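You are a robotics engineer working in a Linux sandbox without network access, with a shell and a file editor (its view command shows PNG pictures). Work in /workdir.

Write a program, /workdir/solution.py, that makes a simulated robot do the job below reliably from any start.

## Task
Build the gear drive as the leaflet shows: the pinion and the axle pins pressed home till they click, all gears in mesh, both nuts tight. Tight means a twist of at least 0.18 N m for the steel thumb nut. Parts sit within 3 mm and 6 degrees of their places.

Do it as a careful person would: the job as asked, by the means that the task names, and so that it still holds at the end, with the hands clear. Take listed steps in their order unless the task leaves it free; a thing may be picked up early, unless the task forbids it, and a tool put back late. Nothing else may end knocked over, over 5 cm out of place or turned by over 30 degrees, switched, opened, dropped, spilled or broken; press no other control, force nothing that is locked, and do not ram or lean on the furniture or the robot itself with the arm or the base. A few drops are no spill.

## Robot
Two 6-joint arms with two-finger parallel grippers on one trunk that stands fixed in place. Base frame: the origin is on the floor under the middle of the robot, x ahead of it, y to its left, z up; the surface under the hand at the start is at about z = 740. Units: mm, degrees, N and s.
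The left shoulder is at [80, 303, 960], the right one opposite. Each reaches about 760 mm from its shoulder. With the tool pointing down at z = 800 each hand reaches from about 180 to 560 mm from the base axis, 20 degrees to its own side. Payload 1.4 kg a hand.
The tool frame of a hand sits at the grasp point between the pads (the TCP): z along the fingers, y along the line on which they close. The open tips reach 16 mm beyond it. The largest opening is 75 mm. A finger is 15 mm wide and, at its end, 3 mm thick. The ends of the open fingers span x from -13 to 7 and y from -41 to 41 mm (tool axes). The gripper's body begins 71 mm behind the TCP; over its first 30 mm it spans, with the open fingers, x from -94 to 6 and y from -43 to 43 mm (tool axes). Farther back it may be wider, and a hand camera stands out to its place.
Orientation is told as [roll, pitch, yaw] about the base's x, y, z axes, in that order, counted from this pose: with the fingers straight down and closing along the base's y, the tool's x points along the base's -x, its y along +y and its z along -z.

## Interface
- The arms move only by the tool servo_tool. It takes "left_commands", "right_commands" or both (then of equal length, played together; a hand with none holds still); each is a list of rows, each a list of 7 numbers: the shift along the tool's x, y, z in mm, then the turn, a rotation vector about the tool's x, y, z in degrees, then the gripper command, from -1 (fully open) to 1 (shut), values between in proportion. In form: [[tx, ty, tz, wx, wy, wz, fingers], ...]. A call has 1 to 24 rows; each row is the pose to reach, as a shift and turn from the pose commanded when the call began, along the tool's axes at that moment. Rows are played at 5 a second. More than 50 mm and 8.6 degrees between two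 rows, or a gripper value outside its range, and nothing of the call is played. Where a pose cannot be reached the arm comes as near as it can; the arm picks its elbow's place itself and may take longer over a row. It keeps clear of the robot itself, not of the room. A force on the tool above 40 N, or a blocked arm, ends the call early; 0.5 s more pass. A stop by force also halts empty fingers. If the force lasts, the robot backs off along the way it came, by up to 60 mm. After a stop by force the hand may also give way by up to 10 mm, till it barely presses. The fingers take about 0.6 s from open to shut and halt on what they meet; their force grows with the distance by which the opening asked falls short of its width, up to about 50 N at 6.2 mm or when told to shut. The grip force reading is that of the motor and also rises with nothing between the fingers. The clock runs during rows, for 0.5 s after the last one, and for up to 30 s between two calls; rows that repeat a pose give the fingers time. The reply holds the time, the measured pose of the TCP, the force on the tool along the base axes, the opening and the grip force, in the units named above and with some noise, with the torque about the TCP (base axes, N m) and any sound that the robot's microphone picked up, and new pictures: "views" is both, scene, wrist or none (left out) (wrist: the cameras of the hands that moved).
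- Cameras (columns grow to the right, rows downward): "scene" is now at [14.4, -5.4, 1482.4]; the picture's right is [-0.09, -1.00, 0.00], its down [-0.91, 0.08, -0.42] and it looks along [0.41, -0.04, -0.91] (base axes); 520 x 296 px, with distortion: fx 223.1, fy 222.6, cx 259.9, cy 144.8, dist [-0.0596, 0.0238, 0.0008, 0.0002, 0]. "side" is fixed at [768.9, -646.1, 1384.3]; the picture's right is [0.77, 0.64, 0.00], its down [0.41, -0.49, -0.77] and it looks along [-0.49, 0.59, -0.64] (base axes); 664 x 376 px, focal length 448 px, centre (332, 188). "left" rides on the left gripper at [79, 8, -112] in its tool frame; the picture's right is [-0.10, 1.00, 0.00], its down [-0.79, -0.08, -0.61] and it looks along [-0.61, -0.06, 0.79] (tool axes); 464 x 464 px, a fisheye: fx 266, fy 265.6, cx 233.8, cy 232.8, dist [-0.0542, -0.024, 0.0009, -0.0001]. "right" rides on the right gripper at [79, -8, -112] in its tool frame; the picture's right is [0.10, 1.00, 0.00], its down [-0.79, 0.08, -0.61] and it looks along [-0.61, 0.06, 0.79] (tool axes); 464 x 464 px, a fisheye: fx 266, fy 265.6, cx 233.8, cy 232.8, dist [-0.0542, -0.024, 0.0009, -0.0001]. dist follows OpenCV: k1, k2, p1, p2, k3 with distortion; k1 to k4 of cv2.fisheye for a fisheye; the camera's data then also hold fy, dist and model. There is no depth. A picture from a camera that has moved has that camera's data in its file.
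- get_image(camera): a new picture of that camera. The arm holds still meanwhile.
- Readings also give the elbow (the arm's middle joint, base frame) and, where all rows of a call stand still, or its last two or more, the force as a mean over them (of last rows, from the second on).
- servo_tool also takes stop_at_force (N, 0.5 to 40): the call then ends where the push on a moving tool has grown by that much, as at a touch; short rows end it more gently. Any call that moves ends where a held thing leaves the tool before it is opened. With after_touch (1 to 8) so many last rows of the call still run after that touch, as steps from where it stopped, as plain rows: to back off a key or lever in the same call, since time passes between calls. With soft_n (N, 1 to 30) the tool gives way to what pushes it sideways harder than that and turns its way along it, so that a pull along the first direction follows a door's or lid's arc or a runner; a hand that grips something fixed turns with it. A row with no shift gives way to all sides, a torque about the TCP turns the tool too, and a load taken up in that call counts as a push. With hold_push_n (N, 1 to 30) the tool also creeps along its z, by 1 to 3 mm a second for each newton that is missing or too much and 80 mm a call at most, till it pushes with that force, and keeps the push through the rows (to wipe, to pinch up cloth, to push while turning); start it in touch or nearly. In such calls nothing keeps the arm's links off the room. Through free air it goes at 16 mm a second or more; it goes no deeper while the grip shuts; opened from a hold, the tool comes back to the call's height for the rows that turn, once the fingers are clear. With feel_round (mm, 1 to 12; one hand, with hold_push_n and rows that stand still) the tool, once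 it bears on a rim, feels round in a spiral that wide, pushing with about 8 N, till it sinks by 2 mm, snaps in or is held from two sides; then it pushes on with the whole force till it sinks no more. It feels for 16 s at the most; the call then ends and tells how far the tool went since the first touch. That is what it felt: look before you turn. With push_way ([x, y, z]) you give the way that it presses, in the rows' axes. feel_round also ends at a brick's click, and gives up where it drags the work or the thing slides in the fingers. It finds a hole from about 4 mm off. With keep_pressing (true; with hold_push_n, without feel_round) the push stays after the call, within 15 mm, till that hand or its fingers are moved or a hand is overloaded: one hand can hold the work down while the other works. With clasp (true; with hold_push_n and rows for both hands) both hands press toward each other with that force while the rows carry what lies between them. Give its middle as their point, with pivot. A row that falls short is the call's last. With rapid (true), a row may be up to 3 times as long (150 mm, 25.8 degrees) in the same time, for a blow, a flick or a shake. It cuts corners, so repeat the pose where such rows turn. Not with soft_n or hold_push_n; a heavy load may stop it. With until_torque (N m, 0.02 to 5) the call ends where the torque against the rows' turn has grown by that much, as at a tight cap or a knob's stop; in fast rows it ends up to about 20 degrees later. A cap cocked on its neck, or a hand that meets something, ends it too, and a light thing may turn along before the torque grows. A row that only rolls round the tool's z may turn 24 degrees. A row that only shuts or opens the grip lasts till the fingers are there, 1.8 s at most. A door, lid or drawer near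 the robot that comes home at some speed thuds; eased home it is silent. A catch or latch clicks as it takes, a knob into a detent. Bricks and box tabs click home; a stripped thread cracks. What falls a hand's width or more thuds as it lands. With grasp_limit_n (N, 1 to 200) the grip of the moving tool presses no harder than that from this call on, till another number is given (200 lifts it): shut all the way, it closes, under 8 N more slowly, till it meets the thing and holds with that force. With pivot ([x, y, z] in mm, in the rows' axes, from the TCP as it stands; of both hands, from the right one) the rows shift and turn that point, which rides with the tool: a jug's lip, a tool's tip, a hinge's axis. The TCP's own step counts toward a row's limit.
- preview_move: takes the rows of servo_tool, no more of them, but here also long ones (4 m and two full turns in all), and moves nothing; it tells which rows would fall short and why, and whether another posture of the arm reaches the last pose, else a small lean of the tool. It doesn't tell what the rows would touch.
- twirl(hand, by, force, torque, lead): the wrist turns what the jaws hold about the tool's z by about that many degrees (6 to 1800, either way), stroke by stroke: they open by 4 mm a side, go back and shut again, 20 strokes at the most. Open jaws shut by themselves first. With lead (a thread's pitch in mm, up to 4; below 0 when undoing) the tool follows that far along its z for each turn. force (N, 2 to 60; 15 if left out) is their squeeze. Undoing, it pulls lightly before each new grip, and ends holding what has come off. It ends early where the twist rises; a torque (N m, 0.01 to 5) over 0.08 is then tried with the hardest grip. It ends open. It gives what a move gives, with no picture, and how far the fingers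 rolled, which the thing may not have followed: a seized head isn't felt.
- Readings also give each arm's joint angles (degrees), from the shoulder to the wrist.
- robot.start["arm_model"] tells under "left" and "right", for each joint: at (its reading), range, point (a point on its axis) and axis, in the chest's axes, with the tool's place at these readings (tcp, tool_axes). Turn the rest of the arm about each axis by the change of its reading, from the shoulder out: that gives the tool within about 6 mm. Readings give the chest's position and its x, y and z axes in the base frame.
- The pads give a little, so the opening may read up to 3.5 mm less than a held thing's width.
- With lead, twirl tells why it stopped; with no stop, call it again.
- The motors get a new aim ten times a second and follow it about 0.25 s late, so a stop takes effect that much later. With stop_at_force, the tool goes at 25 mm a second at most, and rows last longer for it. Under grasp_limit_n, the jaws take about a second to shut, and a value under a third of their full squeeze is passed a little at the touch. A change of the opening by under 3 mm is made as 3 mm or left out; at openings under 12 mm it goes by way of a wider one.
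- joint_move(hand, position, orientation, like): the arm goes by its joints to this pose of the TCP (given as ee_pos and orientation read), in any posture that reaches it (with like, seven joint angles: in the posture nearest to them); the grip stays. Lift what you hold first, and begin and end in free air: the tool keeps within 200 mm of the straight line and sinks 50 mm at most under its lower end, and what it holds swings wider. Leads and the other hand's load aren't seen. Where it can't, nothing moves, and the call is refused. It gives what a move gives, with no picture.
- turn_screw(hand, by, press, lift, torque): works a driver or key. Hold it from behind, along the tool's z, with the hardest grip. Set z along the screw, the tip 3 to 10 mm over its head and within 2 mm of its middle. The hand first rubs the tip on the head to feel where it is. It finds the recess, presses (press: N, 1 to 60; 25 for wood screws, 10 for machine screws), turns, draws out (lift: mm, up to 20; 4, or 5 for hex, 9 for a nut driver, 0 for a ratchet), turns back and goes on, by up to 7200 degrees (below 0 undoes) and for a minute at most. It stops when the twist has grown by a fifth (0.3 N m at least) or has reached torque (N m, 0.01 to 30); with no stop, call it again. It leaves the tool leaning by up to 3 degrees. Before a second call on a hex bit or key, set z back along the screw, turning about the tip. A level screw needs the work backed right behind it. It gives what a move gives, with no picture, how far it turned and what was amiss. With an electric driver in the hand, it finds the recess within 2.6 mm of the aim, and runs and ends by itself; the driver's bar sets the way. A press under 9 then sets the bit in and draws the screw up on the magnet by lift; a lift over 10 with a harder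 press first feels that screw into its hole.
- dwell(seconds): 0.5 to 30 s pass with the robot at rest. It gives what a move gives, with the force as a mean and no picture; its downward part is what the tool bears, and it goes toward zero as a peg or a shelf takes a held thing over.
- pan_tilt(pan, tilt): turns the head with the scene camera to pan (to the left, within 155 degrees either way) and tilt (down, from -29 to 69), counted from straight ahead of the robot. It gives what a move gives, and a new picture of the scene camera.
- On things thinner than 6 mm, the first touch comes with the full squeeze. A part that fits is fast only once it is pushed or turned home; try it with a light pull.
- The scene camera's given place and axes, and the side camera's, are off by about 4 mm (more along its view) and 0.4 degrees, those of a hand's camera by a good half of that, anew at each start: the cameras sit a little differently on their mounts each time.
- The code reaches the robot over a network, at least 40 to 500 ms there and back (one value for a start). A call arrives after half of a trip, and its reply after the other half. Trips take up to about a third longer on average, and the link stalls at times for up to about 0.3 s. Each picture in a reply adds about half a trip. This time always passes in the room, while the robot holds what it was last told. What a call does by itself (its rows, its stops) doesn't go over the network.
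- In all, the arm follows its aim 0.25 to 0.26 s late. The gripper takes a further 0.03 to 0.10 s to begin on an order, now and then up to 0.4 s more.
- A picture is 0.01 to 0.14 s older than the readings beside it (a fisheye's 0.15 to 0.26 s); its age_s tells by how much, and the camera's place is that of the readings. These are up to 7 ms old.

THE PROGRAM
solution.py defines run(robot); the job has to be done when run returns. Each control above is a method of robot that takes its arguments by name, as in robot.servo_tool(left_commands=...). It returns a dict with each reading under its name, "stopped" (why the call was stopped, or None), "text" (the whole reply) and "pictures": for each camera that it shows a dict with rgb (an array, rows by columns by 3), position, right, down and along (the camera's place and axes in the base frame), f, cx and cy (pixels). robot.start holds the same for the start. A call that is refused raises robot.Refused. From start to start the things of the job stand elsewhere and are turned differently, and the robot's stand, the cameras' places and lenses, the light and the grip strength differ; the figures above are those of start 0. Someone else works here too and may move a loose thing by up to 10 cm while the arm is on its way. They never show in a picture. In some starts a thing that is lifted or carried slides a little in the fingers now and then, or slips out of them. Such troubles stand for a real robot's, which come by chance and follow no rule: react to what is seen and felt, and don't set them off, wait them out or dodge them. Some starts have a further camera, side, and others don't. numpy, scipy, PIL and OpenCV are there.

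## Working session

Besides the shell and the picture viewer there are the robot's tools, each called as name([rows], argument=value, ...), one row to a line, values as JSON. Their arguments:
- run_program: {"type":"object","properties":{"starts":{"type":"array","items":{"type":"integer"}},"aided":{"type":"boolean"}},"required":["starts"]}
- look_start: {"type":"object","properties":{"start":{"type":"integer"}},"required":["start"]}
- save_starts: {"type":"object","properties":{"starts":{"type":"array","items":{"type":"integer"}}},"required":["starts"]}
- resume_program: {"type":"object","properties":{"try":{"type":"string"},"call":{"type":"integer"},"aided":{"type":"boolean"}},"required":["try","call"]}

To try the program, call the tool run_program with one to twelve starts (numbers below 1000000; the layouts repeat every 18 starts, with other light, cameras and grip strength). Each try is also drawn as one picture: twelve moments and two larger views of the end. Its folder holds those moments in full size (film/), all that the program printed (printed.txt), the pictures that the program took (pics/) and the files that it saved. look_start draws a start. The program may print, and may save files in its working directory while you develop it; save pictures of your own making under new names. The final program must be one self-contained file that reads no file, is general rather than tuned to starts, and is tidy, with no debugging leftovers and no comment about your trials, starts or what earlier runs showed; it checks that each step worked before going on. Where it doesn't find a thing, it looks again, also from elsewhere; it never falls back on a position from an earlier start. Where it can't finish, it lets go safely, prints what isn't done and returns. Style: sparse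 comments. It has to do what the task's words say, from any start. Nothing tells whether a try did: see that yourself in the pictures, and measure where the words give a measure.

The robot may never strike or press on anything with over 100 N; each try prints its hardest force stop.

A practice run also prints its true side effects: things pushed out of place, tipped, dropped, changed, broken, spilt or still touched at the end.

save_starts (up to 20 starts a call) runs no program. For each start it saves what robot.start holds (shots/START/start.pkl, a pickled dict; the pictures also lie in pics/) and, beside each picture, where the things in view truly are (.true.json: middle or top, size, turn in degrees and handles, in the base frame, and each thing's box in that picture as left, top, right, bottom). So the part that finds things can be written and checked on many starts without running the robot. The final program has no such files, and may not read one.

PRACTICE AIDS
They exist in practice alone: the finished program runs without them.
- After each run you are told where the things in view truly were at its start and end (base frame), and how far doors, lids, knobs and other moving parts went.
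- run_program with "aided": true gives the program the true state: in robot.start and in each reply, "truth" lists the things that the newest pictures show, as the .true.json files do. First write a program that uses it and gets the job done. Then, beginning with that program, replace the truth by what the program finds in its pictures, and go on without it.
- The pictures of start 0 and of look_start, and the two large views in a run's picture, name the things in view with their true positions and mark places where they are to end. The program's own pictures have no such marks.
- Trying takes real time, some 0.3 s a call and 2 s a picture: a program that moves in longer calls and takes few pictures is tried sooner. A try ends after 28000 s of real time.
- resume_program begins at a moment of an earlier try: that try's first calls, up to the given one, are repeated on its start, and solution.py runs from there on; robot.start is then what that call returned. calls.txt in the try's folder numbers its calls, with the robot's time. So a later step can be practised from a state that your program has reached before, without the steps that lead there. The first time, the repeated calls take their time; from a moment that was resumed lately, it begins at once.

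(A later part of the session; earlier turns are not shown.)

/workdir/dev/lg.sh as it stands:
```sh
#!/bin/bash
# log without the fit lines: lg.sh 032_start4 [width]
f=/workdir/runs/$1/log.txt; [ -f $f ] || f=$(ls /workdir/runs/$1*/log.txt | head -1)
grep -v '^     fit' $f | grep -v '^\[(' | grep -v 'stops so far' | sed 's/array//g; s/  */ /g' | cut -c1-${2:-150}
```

```bash
cd /workdir; cat src/d_shapes.py src/f_arm.py src/g_room.py
```

```text
# ---------------------------------------------------------------- the things

DECK = 11.6
SOCKET_TOP = 25.5
SOCKETS = (-0.28, -36.88, -73.48)
RING = 50.25
RING_TOP = 19.7
SHAFT = -14.0
STUDS = (-114.05, 114.25)
STUD_TOP = 93.6
THREAD_TOP = 85.0
THREAD_PITCH = 1.25
MAT = grid(np.arange(-400, 401, 20), np.arange(-180, 191, 20), [0])
MAT = MAT[(abs(MAT[:, 0]) > 150) | (abs(MAT[:, 1]) > 65)]

# Log of red and of blue over green, less that of the mat.
TINTS = {LIGHT: (-0.125, 0.17), GREY: (-0.125, 0.17), DARK: (-0.11, 0.15, -0.4), RED: (0.42, 0.12),
         YELLOW: (0, -0.5), ORANGE: (0.32, -0.36), BLUE: (-0.31, 0.39), WOOD: (0.11, -0.17)}


@dataclass
class Grip:
    """Where a part is held: the fingertips stay above floor and first open by spare beyond its width.

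    The pads' middle lies along the part's x axis by ahead, and past the part, as the camera looks, by beyond.
    """
    width: float
    floor: float
    spare: float = 10
    yaws: tuple = tuple(range(0, 360, 15))
    cost: float = 0
    ahead: float = 0
    beyond: float = 0

    def hand(self, yaw, tilt):
        angle = np.radians(tilt)
        height = self.floor + 7 * (abs(np.cos(angle)) + abs(np.sin(angle)))
        middle = np.multiply.outer(height, UP) + (self.ahead, 0, 0) + self.beyond * radial(yaw)
        return hand_pose(middle, yaw, tilt) @ frame(-PAD)


@dataclass
class Pinch(Grip):
    """A hold on a part that lies anyhow, with the pads' middle at this place of the part's frame."""
    middle: np.ndarray = None

    def hand(self, yaw, tilt):
        return hand_pose(self.middle, yaw, tilt) @ frame(-PAD)


class Shape:
    """What all things have: rest is the height at which they wait, feet the points that meet their mates.

    certain is the share of its edges that a thing shows only if it stands upright.
    """
    keyed, teeth, rest, certain = False, 0, 0, 0.66
    feet = [(0, 0, 0)]

    @property
    def colours(self):
        return [GREY if self.step == DARK else self.step]


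class Plate(Shape):
    name = 'base plate'
    cylinders = ([(x, 0, 8.8, DECK, SOCKET_TOP) for x in SOCKETS] + [(x, 0, 4, DECK, STUD_TOP) for x in STUDS])
    fittings = ([(RING + x, y, 3, DECK, RING_TOP) for x, y, _ in 28 * radial(np.arange(52, 309, 12))]
                + [(x, y, 8, 0, DECK) for x in range(-78, 79, 12) for y in (-51, 51)]
                + [(x, y, 9, 0, DECK) for x in (-139, 139) for y in range(-24, 25, 12)])

    def edges(self, eye, coarse):
        rows = [arc((114.3, -28, DECK), 4.6, RED)]
        for s in (-1, 1):
            rows += [line((-118, 44.87 * s, DECK), (118, 44.87 * s, DECK), (0, s, 0), PALE, 3),
                     line((130 * s, -33, DECK), (130 * s, 33, DECK), (s, 0, 0), PALE, 3)]
        for k, corner in enumerate([(118, 33), (-118, 33), (-118, -33), (118, -33)]):
            rows.append(arc((*corner, DECK), 12, PALE, 90 * k, 90 * k + 90, 2.5))
        rims = [arc((x, 0, SOCKET_TOP - 0.1), 8.8, GREY, gap=1.5) for x in SOCKETS]
        rims += [arc((RING, 0, RING_TOP), radius, GREY, 52, 308, 2) for radius in (30.73, 25.3)]
        rims[-1][:, 6:9] *= -1
        rims = np.vstack(rims)
        if coarse:
            rows.append(rims[~facing(rims, eye)])
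        else:
            rows += [top_rim(rims, eye)] + [arc((x, 0, SOCKET_TOP - 0.1), 4.25, DARK, gap=1.5) for x in SOCKETS]
        edges = np.vstack(rows)
        return edges[~blocked(edges[:, :3], eye, self.cylinders)]


class Round(Shape):
    """A part that stands on its axis, as levels of (radius, foot, top, teeth).

    Its badge is a ring (inner radius, outer radius, heights) that shows its colour from above.
    """
    turns = np.arange(-90, 90, 0.5)

    def __init__(self, name, step, bore, levels, badge, *grips):
        self.name, self.step, self.bore, self.levels, self.badge = name, step, bore, levels, badge
        self.grips = [*grips, *(replace(grip, beyond=3.5, cost=grip.cost + 20) for grip in grips)]
        self.height = levels[-1][2]
        self.teeth = levels[0][3]
        self.cylinders = [(0, 0, radius, foot, top) for radius, foot, top, _ in levels]
        self.solid = [(0, 0, radius - 3.7 * (teeth > 0), foot, top) for radius, foot, top, teeth in levels]

    def edges(self, eye, coarse):
        rows, crease = [], ANY if norm(eye) < 180 and self is not PINION else LIGHT
        for radius, foot, top, teeth in self.levels:
            if teeth == 10 and (coarse or norm(eye) > 220 if foot else coarse and norm(eye) < 180):
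                continue
            if teeth and not coarse:
                rows.append(cog(teeth, radius, foot, top, eye, LIGHT if foot else self.step))
            else:
                rows.append(drum((0, 0), radius - 1.8 * (teeth > 0), foot, top, eye, self.step, crease))
        if self.bore:
            rows.append(arc((0, 0, self.height), self.bore, DARK, gap=0.8))
        edges = np.vstack(rows)
        edges = edges[~blocked(edges[:, :3], eye, self.solid)]
        if self is SLEEVE and not coarse:
            edges[(edges[:, 2] == self.height) & (edges[:, 5] == 0), 9:] = ANY
        before_itself = blocked(edges[:, :3], 2 * edges[:, :3] - eye, self.solid)
        edges[before_itself & (edges[:, 9:] == self.step).all(1), 9:] = ANY
        return edges[edges[:, 9:].any(1)] if coarse else edges

    def marks(self):
        """Points that tell its turn, each with the colour by which it stands out."""
        rows = [np.zeros((0, 6))]
        for radius, foot, top, teeth in self.levels:
            for k in range(2 * teeth):
                colour = LIGHT if foot else np.add(LIGHT, self.step) / 2
                sign = (-1) ** (k + (teeth > 10))
                rows.append(np.r_[(radius - 1.6) * radial(k * 180 / teeth) + top * UP, sign * np.array(colour)])
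        return np.vstack(rows)


class Nut(Round):
    """Its wall mirrors the room, so only its top shows."""
    certain = 0.8

    def edges(self, eye, coarse):
        return np.vstack([arc((0, 0, self.height), self.levels[-1][0], GREY if coarse else ANY),
                          arc((0, 0, self.height), self.bore, ANY, gap=0.8)])

    def upturned_edges(self, eye, coarse):
        (hub, _, waist, _), (radius, _, top, _) = self.levels
        rows = [arc((0, 0, top - waist), radius, GREY if coarse else ANY), arc((0, 0, top), self.bore, ANY, gap=0.8)]
        edges = np.vstack(rows if coarse else rows + [arc((0, 0, top), hub, ANY, gap=0.8)])
        return edges[~blocked(edges[:, :3], eye, [(0, 0, hub, top - waist, top)])]


class Pin(Round):
    """A polished pin with a chamfered top, with or without the wooden holder in which it stands."""

    def edges(self, eye, coarse):
        radius, foot, top, _ = self.levels[-1]
        rows = [arc((0, 0, top), 2.85, GREY if coarse else ANY, gap=0.5)]
        if foot:
            holder = drum((0, 0), self.levels[0][0], 0, foot, eye, WOOD)
            rows += [holder[facing(holder, eye) <= (holder[:, 2] == foot)], arc((0, 0, foot), 4.3, -np.array(WOOD))]
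        elif not coarse:
            rows.append(flanks((0, 0), radius, 2, top - 2, eye, ANY)[::2])
        edges = np.vstack(rows)
        return edges[(edges[:, 2] == top) | ~blocked(edges[:, :3], eye, self.solid)]


class Motor(Shape):
    """Its x axis points to the terminal block."""
    name, step, keyed, height, badge = 'motor', RED, True, 36, (19, 25, 20.3)
    turns, colours = np.arange(0, 360, 3), [RED, LIGHT]
    grips = [Grip(67.2, 4, 7.8, (0, 180)), Grip(5.7, 25, cost=60, ahead=SHAFT)]
    cylinders = [(0, 0, 24.5, 0, 20.3), (SHAFT, 0, 2.85, 20, 36), (0, 27.5, 6, 19.6, 20.5), (0, -27.5, 6, 19.6, 20.5)]
    cylinders += [(x, y, radius, 4, top) for x, radius, top in ((26, 7, 19.8), (34, 6.5, 19.2), (43, 4.5, 13))
                  for y in (-6, 6)]

    def edges(self, eye, coarse):
        rim = drum((0, 0), 24.57, 3, 20.3, eye, RED)
        side = abs(np.degrees(np.arctan2(rim[:, 1], rim[:, 0])))
        rows = [rim[(side > 36) & (abs(side - 90) > 22) & (rim[:, 2] > 3)], arc((0, 0, 20.7), 19.57, -np.array(RED)),
                line((40, -11.9, 19.26), (40, 11.9, 19.26), (1, 0, 0), LIGHT, 1.2)]
        for s in (-1, 1):
            rows += [line((24, 13.52 * s, 19.9), (30, 13.52 * s, 19.9), (0, s, 0), LIGHT, 1.2),
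                     line((31, 11.9 * s, 19.26), (40, 11.9 * s, 19.26), (0, s, 0), LIGHT, 1.2),
                     outline(s * np.array([(8, 24), (4.3, 33.6), (-4.3, 33.6), (-8, 24)]), 20.6, ANY, 1.5)]
        if not coarse:
            rows += [arc((SHAFT, 0, 36), 2.85, LIGHT), arc((SHAFT, 0, 22.4), 5.27, TEAL)]
        edges = np.vstack(rows)
        return edges[~blocked(edges[:, :3], eye, self.cylinders[:2])]

    def marks(self):
        block = [(x, y, 19.5, *np.add(LIGHT, GREY)) for x in (28, 33, 38) for y in (-8, 0, 8)]
        return np.array(block + [(SHAFT + x, y, 22.4, *TEAL) for x, y, _ in 4 * radial(np.arange(0, 360, 45))])


class Bar(Shape):
    """Its x axis points to the red dot."""
    name, step, keyed, height = 'bridge bar', GREY, True, 6
    turns = np.array([0, 180])
    feet = [(x, 0, 0) for x in STUDS]
    cylinders = [(x, 0, 11.3, 0, 6) for x in np.linspace(-117, 117, 24)]

    def __init__(self, rest):
        self.rest, self.grips = rest, [Grip(22.4, max(-8, 2.2 - rest), 12, (0, 180))]

    def edges(self, eye, coarse):
        corners = [(128.3, -11.25), (128.3, 11.25), (-128.3, 11.25), (-128.3, -11.25), (128.3, -11.25)]
        rows = [outline(corners, 6, GREY if coarse else ANY, 2.5), arc((92.2, 0, 6), 4.7, RED)]
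        return np.vstack(rows + [arc((x, 0, 6), 4.27, ANY) for x in STUDS + SOCKETS])

    def marks(self):
        return np.array([(92.2 + x, y, 6, *RED) for x, y, _ in 2.5 * radial(np.arange(0, 360, 45))])


class Rests(Shape):
    """The two blocks on which the bar waits, in the bar's frame."""
    name, height = 'rests', 0
    cylinders = [(x, y, 5.5, -12.2, 0) for x in (-70, 70) for y in range(-16, 17, 8)]


MOTOR = Motor()
BAR, LYING_BAR = Bar(12.2), Bar(0)
RESTS = Rests()
PINION = Round('pinion', LIGHT, 0, [(11.5, 0, 10.8, 10), (6.9, 10.8, 19, 0)], (0, 9, 14), Grip(13.8, 11.8, 7))
PIN = Pin('axle pin', GREY, 0, [(4, 0, 69, 0)], (0, 3, 69), Grip(8, 46))
STOOD_PIN = Pin('axle pin', WOOD, 0, [(11.17, 0, 13, 0), (4, 13, 69, 0)], (5, 11, 13), Grip(8, 46))
HOLDER = Round('pin holder', WOOD, 4.3, [(11.17, 0, 13, 0)], (5, 11, 13))
SPACERS = [Round(f'{colour} spacer', step, 4.27, [(6.95, 0, height, 0)], (0, 7, height - 3),
                 Grip(13.9, max(2.4, height - 18)), Grip(13.9, height - 7, 7, cost=15))
           for colour, step, height in (('yellow', YELLOW, 12), ('orange', ORANGE, 20), ('blue', BLUE, 28))]
GEARS = [Round(f'{colour} gear', step, 4, [(27.4, 0, 5.8, 26), (11.2, 5.8, 15, 10), (6.9, 15, height, 0)],
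               (8, 26, 6), Grip(13.8, floor, 7))
         for colour, step, height, floor in (('yellow', YELLOW, 32, 17.5), ('orange', ORANGE, 24, 15.8))]
GEARS.append(Round('blue gear', BLUE, 3.95, [(27.25, 0, 6, 26), (15.72, 15.3, 16, 0)], (8, 26, 6), Grip(31.4, 7.2)))
SLEEVE = Round('sleeve', DARK, 4.55, [(7.7, 0, 59, 0)], (0, 7.7, 3, 30, 57), Grip(15.4, 35), Grip(15.4, 14, cost=15))
NUT = Nut('thumb nut', GREY, 4.1, [(8, 0, 4.6, 0), (13.66, 4.6, 11.5, 0)], (5, 13.5, 12), Grip(27, 3))
STAND = Round('wooden ring', WOOD, 0, [(17, 0, 13, 0)], (9, 15, 10))
PARTS = [MOTOR, BAR, *GEARS, *SPACERS, NUT, PINION, STOOD_PIN, SLEEVE, PIN, LYING_BAR]
KIT = {shape.name: 1 for shape in PARTS} | {NUT.name: 2, PIN.name: 3, SLEEVE.name: 2}


# ---------------------------------------------------------------- moving an arm

RUN_UP = np.array([0.7, 1.0, 1.0, 1.3, 1.3, 1.3])
STIFFNESS = np.radians([80, 80, 80, 15, 10, 10])
FRICTION_PER_LOAD = np.array([0, 0.1, 0, 0, 0, 0])
WIND_UP = np.array([0.09, 0.06, 0.02, 0.10, 0.16, 0.17])


class Arm:
    """Moves a hand by its joints, allowing for their friction."""

    def __init__(self, robot, side):
        self.robot, self.side = robot, side
        self.chain = Chain(robot.start['arm_model'][side], np.array(robot.start['chest position']))
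        self.heard = ''
        self.take(robot.start)
        self.grip = -1.0
        self.lags = np.array([[-0.55, -0.55, -0.55, -0.7, -0.85, -0.7], [0.55, 0.4, 0.5, 0.9, 0.85, 0.7]])
        self.mount = inverse(self.chain.read(self.joints)) @ View(robot.start['pictures'][side]).pose
        self.mount_cov = np.diag([2, 2, 2.5, 0.2, 0.2, 0.2]) ** 2
        self.held = None
        self.mishaps = []

    @property
    def pose(self):
        return self.chain.pose(self.joints)

    def take(self, reply, aim=None):
        """Reads a reply. The links trail the motors by a part of what the motors trail their aim."""
        def value(name):
            return np.array(reply[f'{self.side}_{name}'], float)

        turn = Rotation.from_euler('xyz', value('orientation'), degrees=True).as_rotvec(degrees=True)
        reading = frame(value('ee_pos'), turn) @ FINGERS_DOWN
        self.motors = self.chain.solve(reading, value('joint angles')[self.chain.turning], true=False)[0]
        self.aim = self.motors if aim is None else np.array(aim, float)
        self.joints = self.motors - WIND_UP * (self.aim - self.motors)
        self.joints[0] -= 0.14 * np.tanh((self.aim - self.motors)[0] / 0.2)
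        self.opening = float(value('opening'))
        force = value('mean force' if f'{self.side}_mean force' in reply else 'ft_force')
        self.force = self.chain.stand[:3, :3] @ force
        self.torque = self.chain.stand[:3, :3] @ value('torque')
        self.reply = reply
        self.heard += str(reply.get('heard', ''))

    def jump(self, joints):
        """A move by the joints, after which the commanded pose is known again."""
        pose = self.chain.read(joints)
        like = np.zeros(7)
        like[self.chain.turning] = joints
        angles = Rotation.from_matrix((pose @ FINGERS_DOWN)[:3, :3]).as_euler('xyz', degrees=True)
        with suppress(self.robot.Refused):
            self.take(self.robot.joint_move(hand=self.side, position=pose[:3, 3].tolist(),
                                            orientation=angles.tolist(), like=like.tolist()), joints)

    def play(self, commands, opening=None, hold=2, look=False, **options):
        """Commands these joints, a row each; long steps are divided."""
        if opening is not None:
            self.grip = float(np.clip(1 - opening / 37.5, -1, 1))
        low, high = self.chain.limits.T
        path = [self.aim]
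        for goal in np.clip(np.reshape(commands, (-1, 6)), low + 0.5, high - 0.5):
            poses = self.chain.read(np.linspace(path[-1], goal, 9))
            steps = 8 * untwist(inverse(poses[:-1]) @ poses[1:])
            count = int(np.r_[norm(steps[:, :3]) / 42, norm(steps[:, 3:]) / 7.5, abs(goal - path[-1]) / 9].max()) + 1
            path += list(np.linspace(path[-1], goal, count + 1)[1:])
        path = path[1:] + [path[-1]] * hold
        end = self.chain.pose(path[-1])
        for part in np.array_split(path, -(-len(path) // 24)):
            path = path[len(part):]
            rows = untwist(inverse(self.chain.read(self.aim)) @ self.chain.read(part))
            if look and not path:
                options['views'] = 'wrist'
            commands = {f'{self.side}_commands': np.c_[rows, np.full(len(rows), self.grip)].tolist()}
            self.take(self.robot.servo_tool(**commands, **options), part[-1])
            remarks = [key for key in self.reply if 'out of reach' in key]
            if self.reply['stopped'] or remarks:
                why = self.reply['stopped'] or remarks[0]
                self.mishaps.append(end)
                self.take(self.reply)
                self.jump(self.motors)
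                raise Trouble(f'the {self.side} arm was stopped: {why}')

    def lag(self, joints, ways):
        """How far the aims must lead the joints to keep them moving these ways."""
        return (np.where(ways > 0, self.lags[1], self.lags[0])
                + ways * FRICTION_PER_LOAD * abs(self.chain.loads(joints)))

    def follow(self, path, learn=False, **options):
        """Leads each joint along the path by its lag; a joint that is to rest is led by less."""
        path = np.reshape(path, (-1, 6))
        steps = np.diff(np.vstack([self.joints, path]), axis=0)
        idle = abs(path - self.joints).max(0) < 0.2
        ways, commands = np.where(self.aim > self.joints, 1, -1), []
        for joints, step in zip(path, steps):
            ways = np.where(idle | (abs(step) < 0.01), ways, np.sign(step))
            lag = self.lag(joints, ways)
            commands.append(np.where(idle, self.joints + 0.55 * lag, joints + lag))
        self.play(commands, **options)
        if learn:
            for i in np.flatnonzero(~idle):
                self.lags[int(ways[i] > 0), i] += 0.5 * np.clip(path[-1, i] - self.joints[i], -0.5, 0.5)

    def rest(self, **options):
        self.follow([self.joints], **options)

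    def straight(self, goal, pace):
        """Joints along a straight line to a pose, slower toward its end."""
        start = self.pose
        shift = goal[:3, 3] - start[:3, 3]
        turn = untwist(goal @ inverse(start))[3:]
        length = max(norm(shift), 4 * norm(turn), 1)
        left = [0.0]
        while left[-1] < length:
            left.append(left[-1] + min(pace, 1.2 + 0.3 * left[-1]))
        shares = 1 - np.array(left[-2::-1]) / left[-1]
        poses = frame(turn=np.outer(shares, turn)) @ start
        poses[:, :3, 3] = start[:3, 3] + np.outer(shares, shift)
        path, solved = self.chain.solve(poses, self.joints)
        if not solved.all():
            raise Trouble(f'the {self.side} arm cannot follow a straight line there')
        return path

    def glide(self, goal, pace=8, **options):
        self.follow(self.straight(goal, pace), **options)

    def sinking(self, joints):
        """How the joints turn while the hand sinks by a millimetre."""
        return np.linalg.solve(self.chain.jacobian(joints), [0, 0, -1, 0, 0, 0])

    def run_up(self, joints):
        """A short, slow path to these joints that loads them the way a descent will."""
        sink = self.sinking(joints)
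        ways = np.where(abs(sink) > 0.015, np.sign(sink), np.where(self.aim > self.joints, 1, -1))
        back = ways * np.maximum(RUN_UP, 8 * abs(sink))
        return joints - np.outer([1, *np.linspace(1, 0, 8)], back)

    def joints_for(self, goal):
        joints, solved = self.chain.solve(goal, self.joints)
        if not solved:
            raise Trouble(f'the {self.side} arm does not reach there')
        return joints

    def miss(self, goal):
        """How far the held part's foot, or else the pads, are from where they should be."""
        points = moved(self.held.pose, self.held.shape.feet) if self.held else [PAD]
        misses = moved(goal, points) - moved(self.pose, points)
        return misses[norm(misses[:, :2]).argmax()]

    def settle(self, goal, tolerance, **options):
        """Runs up to a pose till the hand is within tolerance of it sideways."""
        for attempt in range(4):
            self.follow(self.run_up(self.joints_for(goal)), learn=True, hold=1, **options)
            if norm(self.miss(goal)[:2]) < tolerance * (1 + attempt / 3):
                break

    def press(self, goal, force):
        """Aims each joint beyond the pose by as much as a push straight down takes of it."""
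        joints = self.joints_for(goal)
        jacobian = self.chain.jacobian(joints)
        push = -force * UP
        torques = (push @ np.degrees(jacobian[:3]) + np.cross(goal[:3, :3] @ PAD, push) @ jacobian[3:]) / 1000
        lead = self.lag(joints, np.sign(torques)) * np.minimum(1, abs(torques) / 0.3)
        self.play(np.linspace(self.aim, joints + lead + torques / STIFFNESS * (1 + WIND_UP), 5)[1:], hold=3)

    def misgiving(self, poses):
        """How like each pose is to those in which something has gone wrong."""
        likeness = np.zeros(len(poses))
        for pose in self.mishaps:
            turn = norm(untwist(inverse(pose) @ poses)[:, 3:])
            likeness += np.exp(-(norm(poses[:, :2, 3] - pose[:2, 3]) / 70) ** 2 - (turn / 20) ** 2)
        return likeness

    def view(self):
        """The hand camera's picture of the last call, or a new one."""
        if self.side not in self.reply.get('pictures', {}):
            self.rest(look=True, hold=1)
        view = View(self.reply['pictures'][self.side])
        self.chain.loosen(self.joints)
        view.pose, view.mount, view.opening = self.pose @ self.mount, self.mount, self.opening
        view.on_robot = inverse(self.chain.base) @ view.pose
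        if self.held:
            view.held = [(self.held.pose, self.held.shape.cylinders)]
        view.balance(MAT)
        return view

    def fit_mount(self, view):
        """Finds the camera's place on the hand from the open fingers."""
        view.mount = None
        edges = finger_edges(self.opening)
        starts = np.pad(grid(*3 * [(0, -2, 2)]), ((0, 0), (0, 3))) * np.sqrt(np.diag(self.mount_cov))
        found = max((fit(view, lambda eye, coarse: edges, lambda values: inverse(self.mount @ twist(values)),
                         self.mount_cov, start, reach=8) for start in starts), key=lambda found: found.share)
        if found.share > 0.5:
            self.mount, self.mount_cov = self.mount @ twist(found.values), found.cov
        view.pose, view.mount = self.pose @ self.mount, self.mount
        return found.share > 0.5


# ---------------------------------------------------------------- keeping clear

def box_points(low, high, gap):
    axes = [np.linspace(a, b, int(np.ceil((b - a) / gap)) + 1) for a, b in zip(low, high)]
    points = grid(*axes)
    return points[((points == low) | (points == high)).any(1)]


@cache
def hand_points(opening):
    """Points on the fingers, the gripper's body, the camera and the wrist."""
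    points = [box_points((-94, -43, -101), (6, 43, -66), 15), box_points((70, -20, -136), (101, 20, -105), 11),
              box_points((-80, -36, -240), (-8, 36, -120), 36), box_points((0, -10, -126), (70, 10, -116), 20)]
    for depth in np.r_[0:60:5, 59, 62, 66, 76]:
        back, inner, outer = finger_back(depth), opening / 2, opening / 2 + finger_thickness(depth)
        ring = grid(np.linspace(back, 7, int((7 - back) / (5 + depth / 10)) + 2), np.linspace(inner, outer, 2 + depth // 25))
        ring = ring[np.isin(ring[:, 0], (back, 7)) | np.isin(ring[:, 1], (inner, outer))]
        ring = np.c_[ring, np.full(len(ring), 16 - depth)]
        points += [ring, ring * (1, -1, 1)]
    return np.vstack(points)


def box_gap(points, low, high):
    outside = np.maximum(low - points, points - high)
    return norm(np.maximum(outside, 0)) + np.minimum(outside.max(-1), 0)


def cylinder_gap(points, cylinders):
    x, y, radius, foot, top = np.asarray(cylinders, float).T
    side = np.hypot(points[..., :1] - x, points[..., 1:2] - y) - radius
    end = np.maximum(foot - points[..., 2:], points[..., 2:] - top)
    return (np.hypot(np.maximum(side, 0), np.maximum(end, 0)) + np.minimum(np.maximum(side, end), 0)).min(-1)


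def room_gap(points, robot):
    """Room between points and the plate, the leaflet, the robot's plinth and its arms' feet."""
    x, y, z = np.moveaxis(points, -1, 0)
    leaflet = np.maximum(0.86 * (245 - y) + 0.51 * z, abs(x) - 215)
    ring = np.maximum(abs(np.hypot(x - RING, y) - 28) - 2.8, z - RING_TOP)
    in_robot = moved(inverse(robot), points)
    return np.minimum.reduce([box_gap(points, (-146, -57, -5), (146, 57, DECK)), ring, leaflet - 10,
                              box_gap(in_robot, *PLINTH),
                              cylinder_gap(in_robot, [(60, side, 70, 857, 1020) for side in (-300, 300)])])


def extent(shape):
    x, y, radius, _, top = np.asarray(shape.cylinders, float).T
    return np.hypot(np.hypot(x, y) + radius, top).max()


def surface(cylinders):
    return np.vstack([(x, y, z) + radius * radial(np.arange(0, 360, 30))
                      for x, y, radius, foot, top in cylinders for z in (foot, top)])
```

```bash
cd /workdir; dev/lg.sh 035_start33 150 | tail -50; ls runs/035_start33
```

```text
 [107] grip [-1.13 0.3 0.45] [0.17 0.11 0.92]
 [117] insert 0 [-0.51 -0.22] -5.67 0.28 [-0.32 0.45 2.81]
 [119] heard: snap
 [119] home [-0.91 -0.91 1.13] 0.34 [-0.11 0.67 13.89] snap
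 [122] inspect [-0.06 0.21 0.69] -0.0 0.72
STEP axle pin 3 357.4 122
 [122] plan True 20.86 right 30 0
 [127] grip [ 0.47 -0.9 -0.35] [-0.16 -0.24 0.9 ]
 [138] insert 0 [ 0.09 -0.22] -1.92 0.26 [-1.78 2.32 0.89]
 [140] heard: snap
 [140] home [-0.14 -0.34 1.57] 0.03 [ 0.22 -0.34 13.01] snap
 [143] inspect [0.15 0.1 0.33] -0.0 0.85
STEP the yellow spacer 411.3 143
 [143] plan True 33.36 right 180 16
 [149] grip [-0.45 0.81 -0.06] [0.12 0.19 3.11]
 [154] TROUBLE the right arm was stopped: practice drop
 [159] plan False inf None 0 0
 [159] TROUBLE there is no way to take the yellow spacer to its place
 [162] plan False inf None 0 0
 [162] TROUBLE there is no way to take the yellow spacer to its place
 [165] plan False inf None 0 0
 [165] TROUBLE there is no way to take the yellow spacer to its place
 [169] plan False inf None 0 0
 [169] TROUBLE there is no way to take the yellow spacer to its place
 [172] plan False inf None 0 0
 [172] TROUBLE there is no way to take the yellow spacer to its place
 [175] plan False inf None 0 0
 [175] TROUBLE there is no way to take the yellow spacer to its place
 [179] plan False inf None 0 0
 [179] TROUBLE there is no way to take the yellow spacer to its place
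 [182] plan False inf None 0 0
 [182] TROUBLE there is no way to take the yellow spacer to its place
the yellow spacer there is no way to take the yellow spacer to its place
Traceback (most recent call last):
 File "solution.py", line 2313, in run
 step()
 ~~~~^^
 File "solution.py", line 2142, in fit_spacer
 self.place(SPACERS[k], Seat(frame((SOCKETS[k], 0, SOCKET_TOP)), DECK + PIN.height))
 ~~~~~~~~~~^^^^^^^^^^^^^^^^^^^^^^^^^^^^^^^^^^^^^^^^^^^^^^^^^^^^^^^^^^^^^^^^^^^^^^^^^
 File "solution.py", line 2053, in place
 raise why
 File "solution.py", line 2039, in place
 arm = self.thread(shape, seat, thing)
 File "solution.py", line 2002, in thread
 arm = self.fetch(shape, seat)
 File "solution.py", line 1893, in fetch
 raise Trouble(f'there is no way to take the {shape.name} to its place')
<run_path>.Trouble: there is no way to take the yellow spacer to its place

calls.txt
film
film.png
log.pkl
log.txt
pics
printed.txt
solution.py
state0.pkl
state1.pkl
state2.pkl
state3.pkl
state4.pkl
state5.pkl
```

```bash
cd /workdir; for s in 19 20 21 22 24 25; do echo "== $s"; dev/lg.sh 035_start$s 130 | grep -E 'TROUBLE|SPOILT|stray|set down|stopped|heard: [^s]|STEP thumb|slid' | tr '\n' ';' | sed 's/  */ /g' | cut -c1-1800; echo; done
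```

```text
== 19
 [53] set down 0.0 [ 210. -132. 0.] 46.98; [72] TROUBLE the right arm was stopped: practice drop; [298] TROUBLE the left arm was stopped: practice drop;STEP thumb nut 1 1110.2 411; [425] set down 62.0 [315. -66. 85.69] 82.83;SPOILT thumb nut 431; [446] set down 62.0 [-140. -99. 84.06] 81.8; [578] stopped in row 12 (left hand): the torque grew by the amount asked; the commanded pose is now the measured one;STEP thumb nut 2 1603.1 590; [606] TROUBLE the right arm was stopped: practice drop; [703] stopped in row 10 (right hand): the torque grew by the amount asked; the commanded pose is now the measured one;

== 20
 [188] TROUBLE the left arm was stopped: practice drop; [348] TROUBLE the fingers do not get down round the yellow gear; [362] TROUBLE the fingers did not close on the yellow gear; [409] TROUBLE the left arm was stopped: practice drop; [435] stray 0.78 (([-66.14, 129.19, 22.61]), ([ 0.6 , -0.27, -0.75])); [448] TROUBLE the fingers do not get down round the orange gear; [472] stray 0.78 (([-64.96, 129.34, 22.74]), ([ 0.59, -0.26, -0.76])); [486] set down 58.06 [ 210. -165. 23.25] 34.0; [563] stray 0.65 (([ 5.68, 118.65, 8.18]), ([-0.12, -0.99, -0.01])); [579] set down 21.93 [ -35. -165. 2.88] 34.0; [588] TROUBLE the sleeve is not where it was; [614] stray 0.51 (([ -40.07, -170.67, 7.7 ]), ([-0.47, -0.88, 0.01])); [625] set down 58.28 [-210. 0. 6.55] 34.0; [652] stray 0.57 (([-159.38, -29.89, 10.67]), ([-0.86, 0.5 , -0.05])); [664] set down 6.77 [-175. -33. 0.91] 49.0; [702] slid [0.05 0.11 4.28 0.24 0.27 0. ] 31.82 44.93 0.62; [731] TROUBLE the fingers do not get down round the sleeve;STEP thumb nut 1 2282.8 779; [789] set down 62.0 [350. 33. 84.81] 83.02;SPOILT thumb nut 794; [919] stopped in row 15 (left hand): the torque grew by the amount asked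; the commanded pose is now the measured one;STEP thumb nut 2 2692.0 930; [946] set down 62.0 [210. -66. 84.21] 82.4; [964] TROUBLE the right arm was stopped: practice drop; [1001] stopped in row 4 (right hand): the torque grew by the amount asked; the commanded pose is now the measured one; [1031] stopped in row 13 (right hand): the torque grew by the amount asked; the commanded pose is now the measured one; [1094] stopped in row 3 (right hand): the torque grew by the amount asked; the commanded pose is now the measured one; [1118] stopped in row 19 (right hand): the torque grew by the amount asked; the commanded pose is now t

== 21
 [79] set down 0.0 [210. -99. 0.] 24.77; [97] TROUBLE the right arm was stopped: practice drop; [273] TROUBLE the left arm was stopped: practice drop; [385] TROUBLE the blue gear is not where it was; [389] TROUBLE the blue gear is not where it was; [405] slid [ 0.22 0.04 2.84 2.24 0.48 27.73] 59.3 95.73 0.56; [410] slid [ 0.09 0.3 -0.06 2.47 -1.69 69.91] 70.97 101.88 0.57;STEP thumb nut 1 1346.4 480; [490] set down 62.0 [280. -66. 85.24] 82.82;SPOILT thumb nut 495; [510] set down 62.0 [-140. -99. 86.48] 81.64; [631] stopped in row 7 (left hand): the torque grew by the amount asked; the commanded pose is now the measured one;STEP thumb nut 2 1782.8 641; [657] TROUBLE the right arm was stopped: practice drop; [779] stopped in row 19 (right hand): the torque grew by the amount asked; the commanded pose is now the measured one;

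== 22
 [200] TROUBLE the left arm was stopped: practice drop; [224] TROUBLE there is no way to take the orange spacer to its place; [247] TROUBLE there is no way to take the orange spacer to its place; [271] stray 0.52 (([-78.42, 36.18, 11.76]), ([-0.01, 0.01, 1. ])); [279] stray 0.52 (([-78.42, 36.18, 11.76]), ([-0.01, 0.01, 1. ])); [289] set down 0.0 [-70. 99. 0.] 0.28; [323] TROUBLE the left arm was stopped: practice drop;STEP thumb nut 1 1534.9 456; [468] set down 62.0 [210. 66. 85.62] 83.17;SPOILT thumb nut 473; [485] heard: thud; [485] stopped in row 7 (right hand): the held thing left the tool; the commanded pose is now the measured one; [486] TROUBLE the right arm was stopped: stopped in row 7 (right hand): the held thing left the tool; the commanded pose is now t; [497] TROUBLE the thumb nut is not where it was; [513] heard: thud; [513] stopped in row 19 (left hand): the held thing left the tool; the commanded pose is now the measured one; [514] TROUBLE the left arm was stopped: stopped in row 19 (left hand): the held thing left the tool; the commanded pose is now th; [534] set down 62.0 [-140. 99. 63.33] 66.08; [661] stopped in row 4 (left hand): the torque grew by the amount asked; the commanded pose is now the measured one;STEP thumb nut 2 2188.2 670; [675] TROUBLE the thumb nut is not where it was; [692] TROUBLE the right arm was stopped: practice drop; [804] stopped in row 11 (right hand): the torque grew by the amount asked; the commanded pose is now the measured one;

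== 24
 [166] TROUBLE the left arm was stopped: practice drop; [204] TROUBLE the left arm was stopped: practice drop; [235] stray 0.75 (([-163.14, 126.66, 7.13]), ([-1. , -0.05, -0.01])); [249] set down 5.97 [-175. -33. 0.72] 34.0;STEP thumb nut 1 1329.6 444; [454] set down 62.0 [350. -33. 86.41] 83.27;SPOILT thumb nut 459; [476] set down 62.0 [-140. -99. 85.58] 81.93; [605] stopped in row 17 (left hand): the torque grew by the amount asked; the commanded pose is now the measured one;STEP thumb nut 2 1805.9 614; [629] TROUBLE the right arm was stopped: practice drop; [656] stray 0.42 (([ 172.68, -162.11, 13.19]), ([-0.55, -0.83, 0.09])); [656] stray 0.42 (([ 172.68, -162.11, 13.19]), ([-0.55, -0.83, 0.09])); [665] stray 0.42 (([ 172.68, -162.11, 13.19]), ([-0.55, -0.83, 0.09])); [678] set down 53.99 [ 140. -132. 8.35] 34.0; [778] stopped in row 16 (right hand): the torque grew by the amount asked; the commanded pose is now the measured one;

== 25
 [46] slid [-0.38 0.04 -9.74 0.07 0.14 -0.15] 26.73 126.11 0.57; [49] slid [-1.37 0.12 -0.93 0.23 3.05 0.11] 72.28 114.55 0.51; [69] TROUBLE the right arm was stopped: practice drop; [194] TROUBLE the left arm was stopped: practice drop; [219] stray 0.66 (([-91.95, 126.35, 7.1 ]), ([-0.43, 0.9 , -0.01])); [231] set down 50.54 [ -35. -165. 5.19] 49.0; [258] stray 0.72 (([ -12.1 , -154.46, 6.93]), ([-0.93, -0.36, 0.07])); [267] stopped in row 8 (left hand): the held thing left the tool; the commanded pose is now the measured one; [268] TROUBLE the left arm was stopped: stopped in row 8 (left hand): the held thing left the tool; the commanded pose is now the; [297] stray 0.72 (([ 7.99, -156.71, 7.34]), ([-0.95, -0.3 , -0.02])); [308] set down 7.02 [ -35. -165. 0.85] 49.0;STEP thumb nut 1 1502.0 508; [519] set down 62.0 [315. -66. 85.81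] 82.69;SPOILT thumb nut 524; [540] set down 62.0 [-140. -99. 85.54] 82.09; [663] stopped in row 5 (left hand): the torque grew by the amount asked; the commanded pose is now the measured one;STEP thumb nut 2 1948.2 672; [689] TROUBLE the right arm was stopped: practice drop; [704] stopped in row 8 (right hand): the held thing left the tool; the commanded pose is now the measured one; [705] TROUBLE the right arm was stopped: stopped in row 8 (right hand): the held thing left the tool; the commanded pose is now t; [828] stopped in row 23 (right hand): the torque grew by the amount asked; the commanded pose is now the measured one;
```

View /workdir/runs/035_start20/film.png

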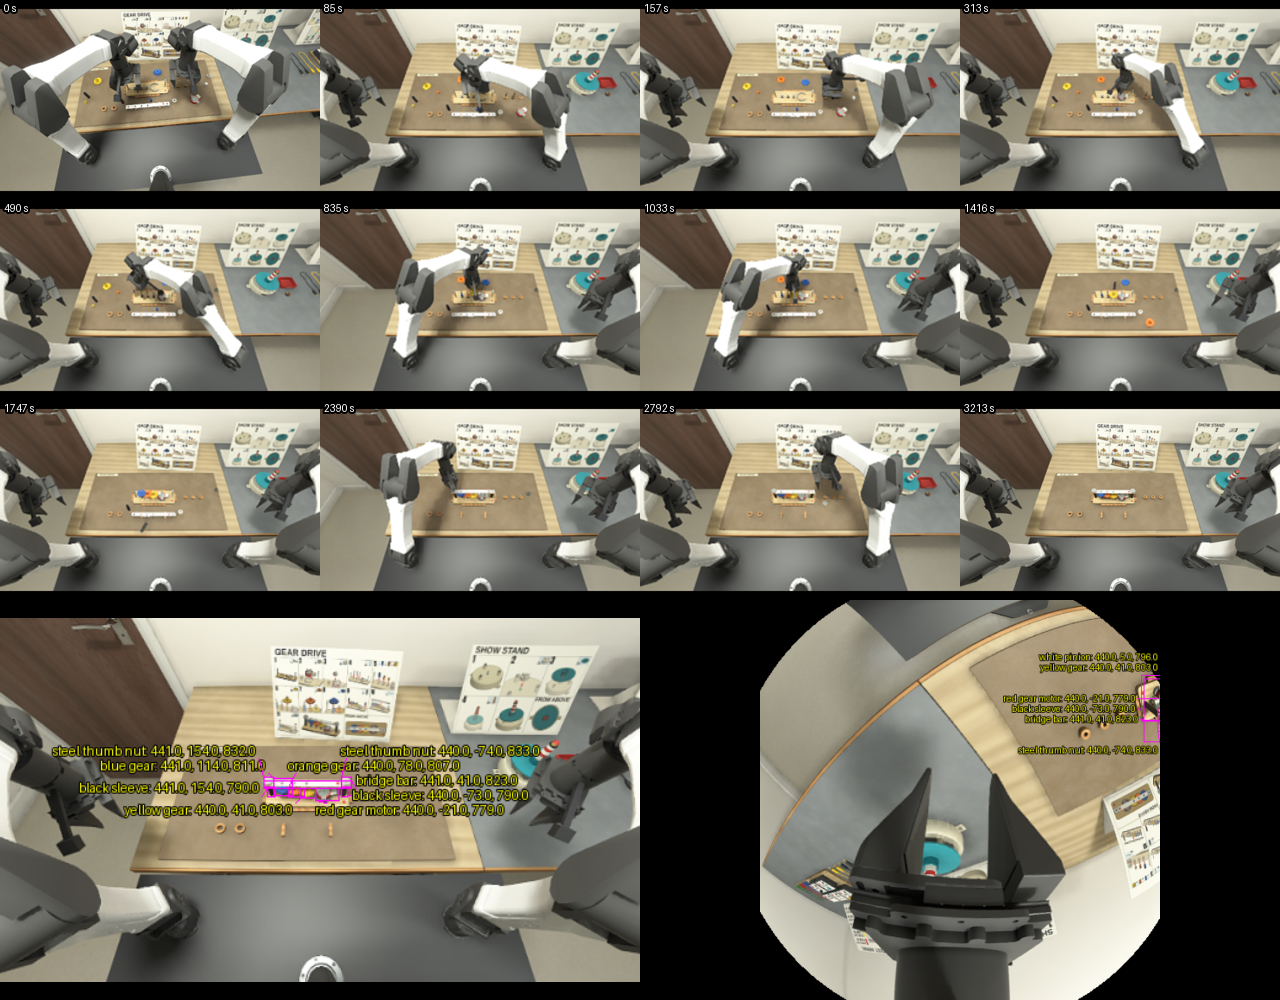

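```bash
cd /workdir; dev/lg.sh 035_start20 130 | awk '/STEP the yellow gear/,/STEP the orange gear/' | head -60; echo ...; dev/lg.sh 035_start20 130 | awk '/STEP thumb nut 2/,0' | head -90
```

```text
STEP the yellow gear 722.3 254
 [254] plan True 26.45 left 150 8
 [260] grip [ 0.56 0.06 -0.53] [-0.34 0.14 0.67]
 [272] insert 0 [ 0.47 -0.56] -9.66 0.2 [-0.21 0.63 1.38]
 [273] home [-0.14 -0.39 32.83] 0.79 [-1.18 -1.42 16.24] 
 [274] home [-1.1 0.55 33.08] 0.89 [-2.19 -3.44 16.98] 
 [275] home [ 0.44 1.29 32.59] 1.15 [-1.12 -2.51 18.81] 
 [276] home [-0.84 1.7 32.5 ] 1.17 [-1.58 -3.66 16.6 ] 
 [277] home [ 2.58 0.97 32.5 ] 1.31 [-1.77 -2.86 18.31] 
 [278] home [-1.46 1.47 32.45] 1.29 [-2.24 -4.25 16.66] 
 [279] home [ 1.25 1.42 32.01] 1.4 [-1.61 -2.73 19.18] 
 [279] home [ 1.25 1.42 32.01] 1.4 [-1.61 -2.73 19.18] 
 [282] inspect [-0.07 0.47 31.89] -47.76 0.61
 [289] grip [-0.68 -0.95 -2.18] [0.57 0.82 0.18]
 [291] home [ 0.41 -1.45 31.84] 0.38 [-0.37 -3.26 15.32] 
 [292] home [ 0.82 -1.41 31.86] 0.74 [-0.78 -2.96 20.07] 
 [293] home [ 2.06 -2.01 32. ] 0.87 [-2.75 -5.32 18.18] 
 [294] home [ 0.65 -1.79 31.61] 0.51 [-1.05 -4.24 19.04] 
 [295] home [ 2.17 -1.61 31.72] 0.92 [-2.6 -5.49 18.29] 
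 [296] home [ 1.61 -2.25 31.93] 0.95 [-1.24 -3.83 20.28] 
 [297] home [ 1.83 -1.93 31.65] 1.16 [-2.99 -4.71 18.08] 
 [297] home [ 1.83 -1.93 31.65] 1.16 [-2.99 -4.71 18.08] 
 [300] inspect [ 0.69 0.02 29.16] -50.15 0.46
 [307] grip [ 1.44 -0.47 0.38] [-0. -0.08 0.74]
 [309] home [-1.1 -0.49 29.37] 0.38 [-0.83 -2.76 15.71] 
 [310] home [ 0.28 -1.08 29.4 ] 0.87 [-1.12 -2.52 19.77] 
 [311] home [-0.53 -0.58 29.3 ] 0.86 [-2.6 -4.78 18.4 ] 
 [312] home [ 0.25 -1.1 29.25] 0.9 [-1.21 -3.5 17.44] 
 [313] home [ 0.04 -0.96 29.24] 1.13 [-2.01 -4.36 19.58] 
 [314] home [-0.33 -1.06 29.11] 1.25 [-1.86 -4.66 17.88] 
 [315] home [-0.27 -0.75 28.92] 1.1 [-2.95 -4.27 17.17] 
 [315] home [-0.27 -0.75 28.92] 1.1 [-2.95 -4.27 17.17] 
 [318] inspect [ 0.13 -0.12 27.73] -50.17 0.45
 [319] inspect [ 0.02 -0.44 27.99] 61.18 0.47
 [328] grip [ 0.37 0.49 -0.56] [-0.18 0.11 2.86]
 [330] home [ 0.39 -1.78 27.81] 0.62 [-1.24 -2.5 15.85] 
 [331] home [ 0.59 -1.52 28.14] 0.9 [-1.18 -2.63 19.42] 
 [332] home [ 2.05 -1.98 27.82] 0.99 [-2.05 -4.11 17.9 ] 
 [333] home [ 0.58 -2.68 27.51] 0.69 [-1.68 -3.78 16.2 ] 
 [334] home [ 1.41 -1.94 27.57] 1.09 [-2.04 -5.11 17.56] 
 [335] home [ 0.99 -3.26 26.82] 0.46 [-0.84 -2.47 17.12] 
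 [336] home [ 1.29 -2.71 26.7 ] 0.66 [-2.56 -4.79 18.86] 
 [336] home [ 1.29 -2.71 26.7 ] 0.66 [-2.56 -4.79 18.86] 
 [339] inspect [ 0.75 -0.58 24.83] 63.32 0.35
 [340] inspect [ 0.23 -0.33 24.32] -74.4 0.31
 [341] inspect [ 0.42 -0.13 24.68] -48.09 0.48
 [348] grip [ -3.33 3.24 -17.67] [-1.91 -1.3 9.59]
 [348] TROUBLE the fingers do not get down round the yellow gear
 [358] grip [ 2.36 1.05 -1.38] [ 0.25 -0.21 3.99]
 [362] TROUBLE the fingers did not close on the yellow gear
 [373] grip [ 0.69 0.24 -1.16] [0.93 1.39 5.77]
 [375] home [ 1.42 -2.96 17.14] 0.58 [-0.07 -0.58 11.09] 
 [376] home [ 0.31 -1.79 7.78] 0.45 [-0.67 0.14 9.53] 
 [377] home [ 1.91 -2.47 7.64] 0.68 [-1.88 -0.89 10.48] 
 [378] home [ 0.39 -1.83 7.88] 0.86 [-0.3 0.66 12.81] 
 [379] home [ 0.87 -2.86 7.57] 1.33 [-2.77 -2.02 9.32] 
 [380] home [ 0.33 -1.76 7.57] 1.11 [-0.9 0.9 12.73] 
 [381] home [ 0.93 -2.26 7.36] 1.48 [-2.07 -1.78 10.06] 
 [381] home [ 0.93 -2.26 7.36] 1.48 [-2.07 -1.78 10.06] 
 [384] inspect [0.08 0.35 9.73] 14.44 0.56
...
STEP thumb nut 2 2692.0 930
 [933] plan False 409.03 right 345.0 144.0
 [942] grip [-1.89 -1.87 -1.16] [-0.9 -1.28 0.51]
 [946] set down 62.0 [210. -66. 84.21] 82.4
 [952] plan True 8.15 right 90 0
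 [959] grip [-0.54 0.08 -0.66] [-0.33 0.68 0.02]
 [964] TROUBLE the right arm was stopped: practice drop
 [969] plan True 16.61 right 90 0
 [976] grip [ 0.45 -0.35 -1.13] [-0.11 -0.08 0.41]
 [983] insert 0 [0.08 0.55] -8.75 0.09 [-0.5 1.09 3.86]
 [984] home [ 0.3 0.64 -0.09] 0.09 [-0.06 0.12 2.48] 
 [984] home [ 0.3 0.64 -0.09] 0.09 [-0.06 0.12 2.48] 
 [987] inspect [ 0.21 0.44 -0.18] -0.0 0.8
 [987] sweep right 0 159.23 6.92
 [990] stroke 0 84.8 85.3 0.85 [ 0.62 -0.25 0.9 ]
 [992] wind 1 0.04 0.05 0.96 [ 1.5 -2.07 0.02] 25.8
 [994] turned 152.31 False 0.01 None
 [998] stroke 1 84.33 85.21 0.83 [ 1.06 -0.51 0.11]
 [1000] wind 1 0.04 0.05 0.78 [ 2.25 -2.42 0.06] 25.2
 [1001] stopped in row 4 (right hand): the torque grew by the amount asked; the commanded pose is now the measured one
 [1002] turned 6.92 True 0.04 None
 [1005] stroke 2 84.29 85.07 0.83 [ 0.59 -0.04 -1.07]
 [1007] wind 1 0.03 0.04 0.89 [ 1.6 -2.81 -0.02] 25.8
 [1008] turned 152.31 False 0.04 None
 [1013] stroke 3 83.84 84.75 0.83 [1.48 0.33 0.33]
 [1016] turned 152.31 False 0.05 None
 [1019] stroke 4 83.26 83.98 0.75 [ 0.32 -0.18 -2.44]
 [1022] turned 152.31 False 0.03 None
 [1029] stroke 5 82.53 83.03 0.81 [-0.59 1.98 7.46]
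 [1031] stopped in row 13 (right hand): the torque grew by the amount asked; the commanded pose is now the measured one
 [1032] turned 69.23 True 0.07 None
 [1035] stroke 6 82.3 83.12 0.65 [0.48 0.93 1.59]
 [1037] wind 1 0.04 0.04 0.99 [ 1.42 -1.6 0.62] 25.2
 [1038] turned 152.31 False 0.05 None
 [1045] stroke 7 81.93 82.98 0.65 [-1.13 0.73 1.71]
 [1048] turned 152.31 False 0.05 None
 [1052] stroke 8 81.55 82.57 0.77 [ 0.5 0.26 -0.88]
 [1055] turned 152.31 False 0.07 None
 [1060] stroke 9 80.95 81.65 0.73 [-0.83 -1.33 -1.32]
 [1063] turned 152.31 False 0.02 None
 [1067] stroke 10 80.39 81.13 0.77 [-0.28 1. 1.83]
 [1070] turned 152.31 False 0.03 None
 [1076] stroke 11 79.64 80.11 0.73 [0.02 2.06 3.64]
 [1079] turned 152.31 False 0.01 None
 [1082] stroke 12 79.03 79.7 0.83 [-0.27 -0.42 -2.36]
 [1085] turned 152.31 False 0.04 None
 [1092] stroke 13 78.5 79.3 0.7 [1.98 2.81 5.15]
 [1094] stopped in row 3 (right hand): the torque grew by the amount asked; the commanded pose is now the measured one
 [1095] turned 0.0 True 0.15 None
 [1098] stroke 14 78.21 78.58 0.59 [0.27 1.36 1.07]
 [1100] wind 1 0.06 0.04 1.07 [ 1.74 -1.98 0.05] 26.1
 [1101] turned 152.31 False 0.06 None
 [1105] stroke 15 77.75 78.65 0.68 [ 0.99 0.11 -0.3 ]
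 [1107] wind 1 0.04 0.04 1.03 [ 1.95 -1.73 0.27] 26.1
 [1108] turned 152.31 False 0.08 None
 [1115] stroke 16 77.25 78.08 0.73 [1.27 1.31 1.22]
 [1117] wind 1 0.06 0.04 0.91 [ 1.39 -2.05 0.04] 25.2
 [1118] stopped in row 19 (right hand): the torque grew by the amount asked; the commanded pose is now the measured one
 [1119] turned 110.77 True 0.01 None
 [1125] stroke 17 76.91 77.78 0.75 [3.76 4.5 6.08]
 [1127] wind 1 0.83 0.04 4.18 [ 2.42 -2.13 0.79] 26.1
```

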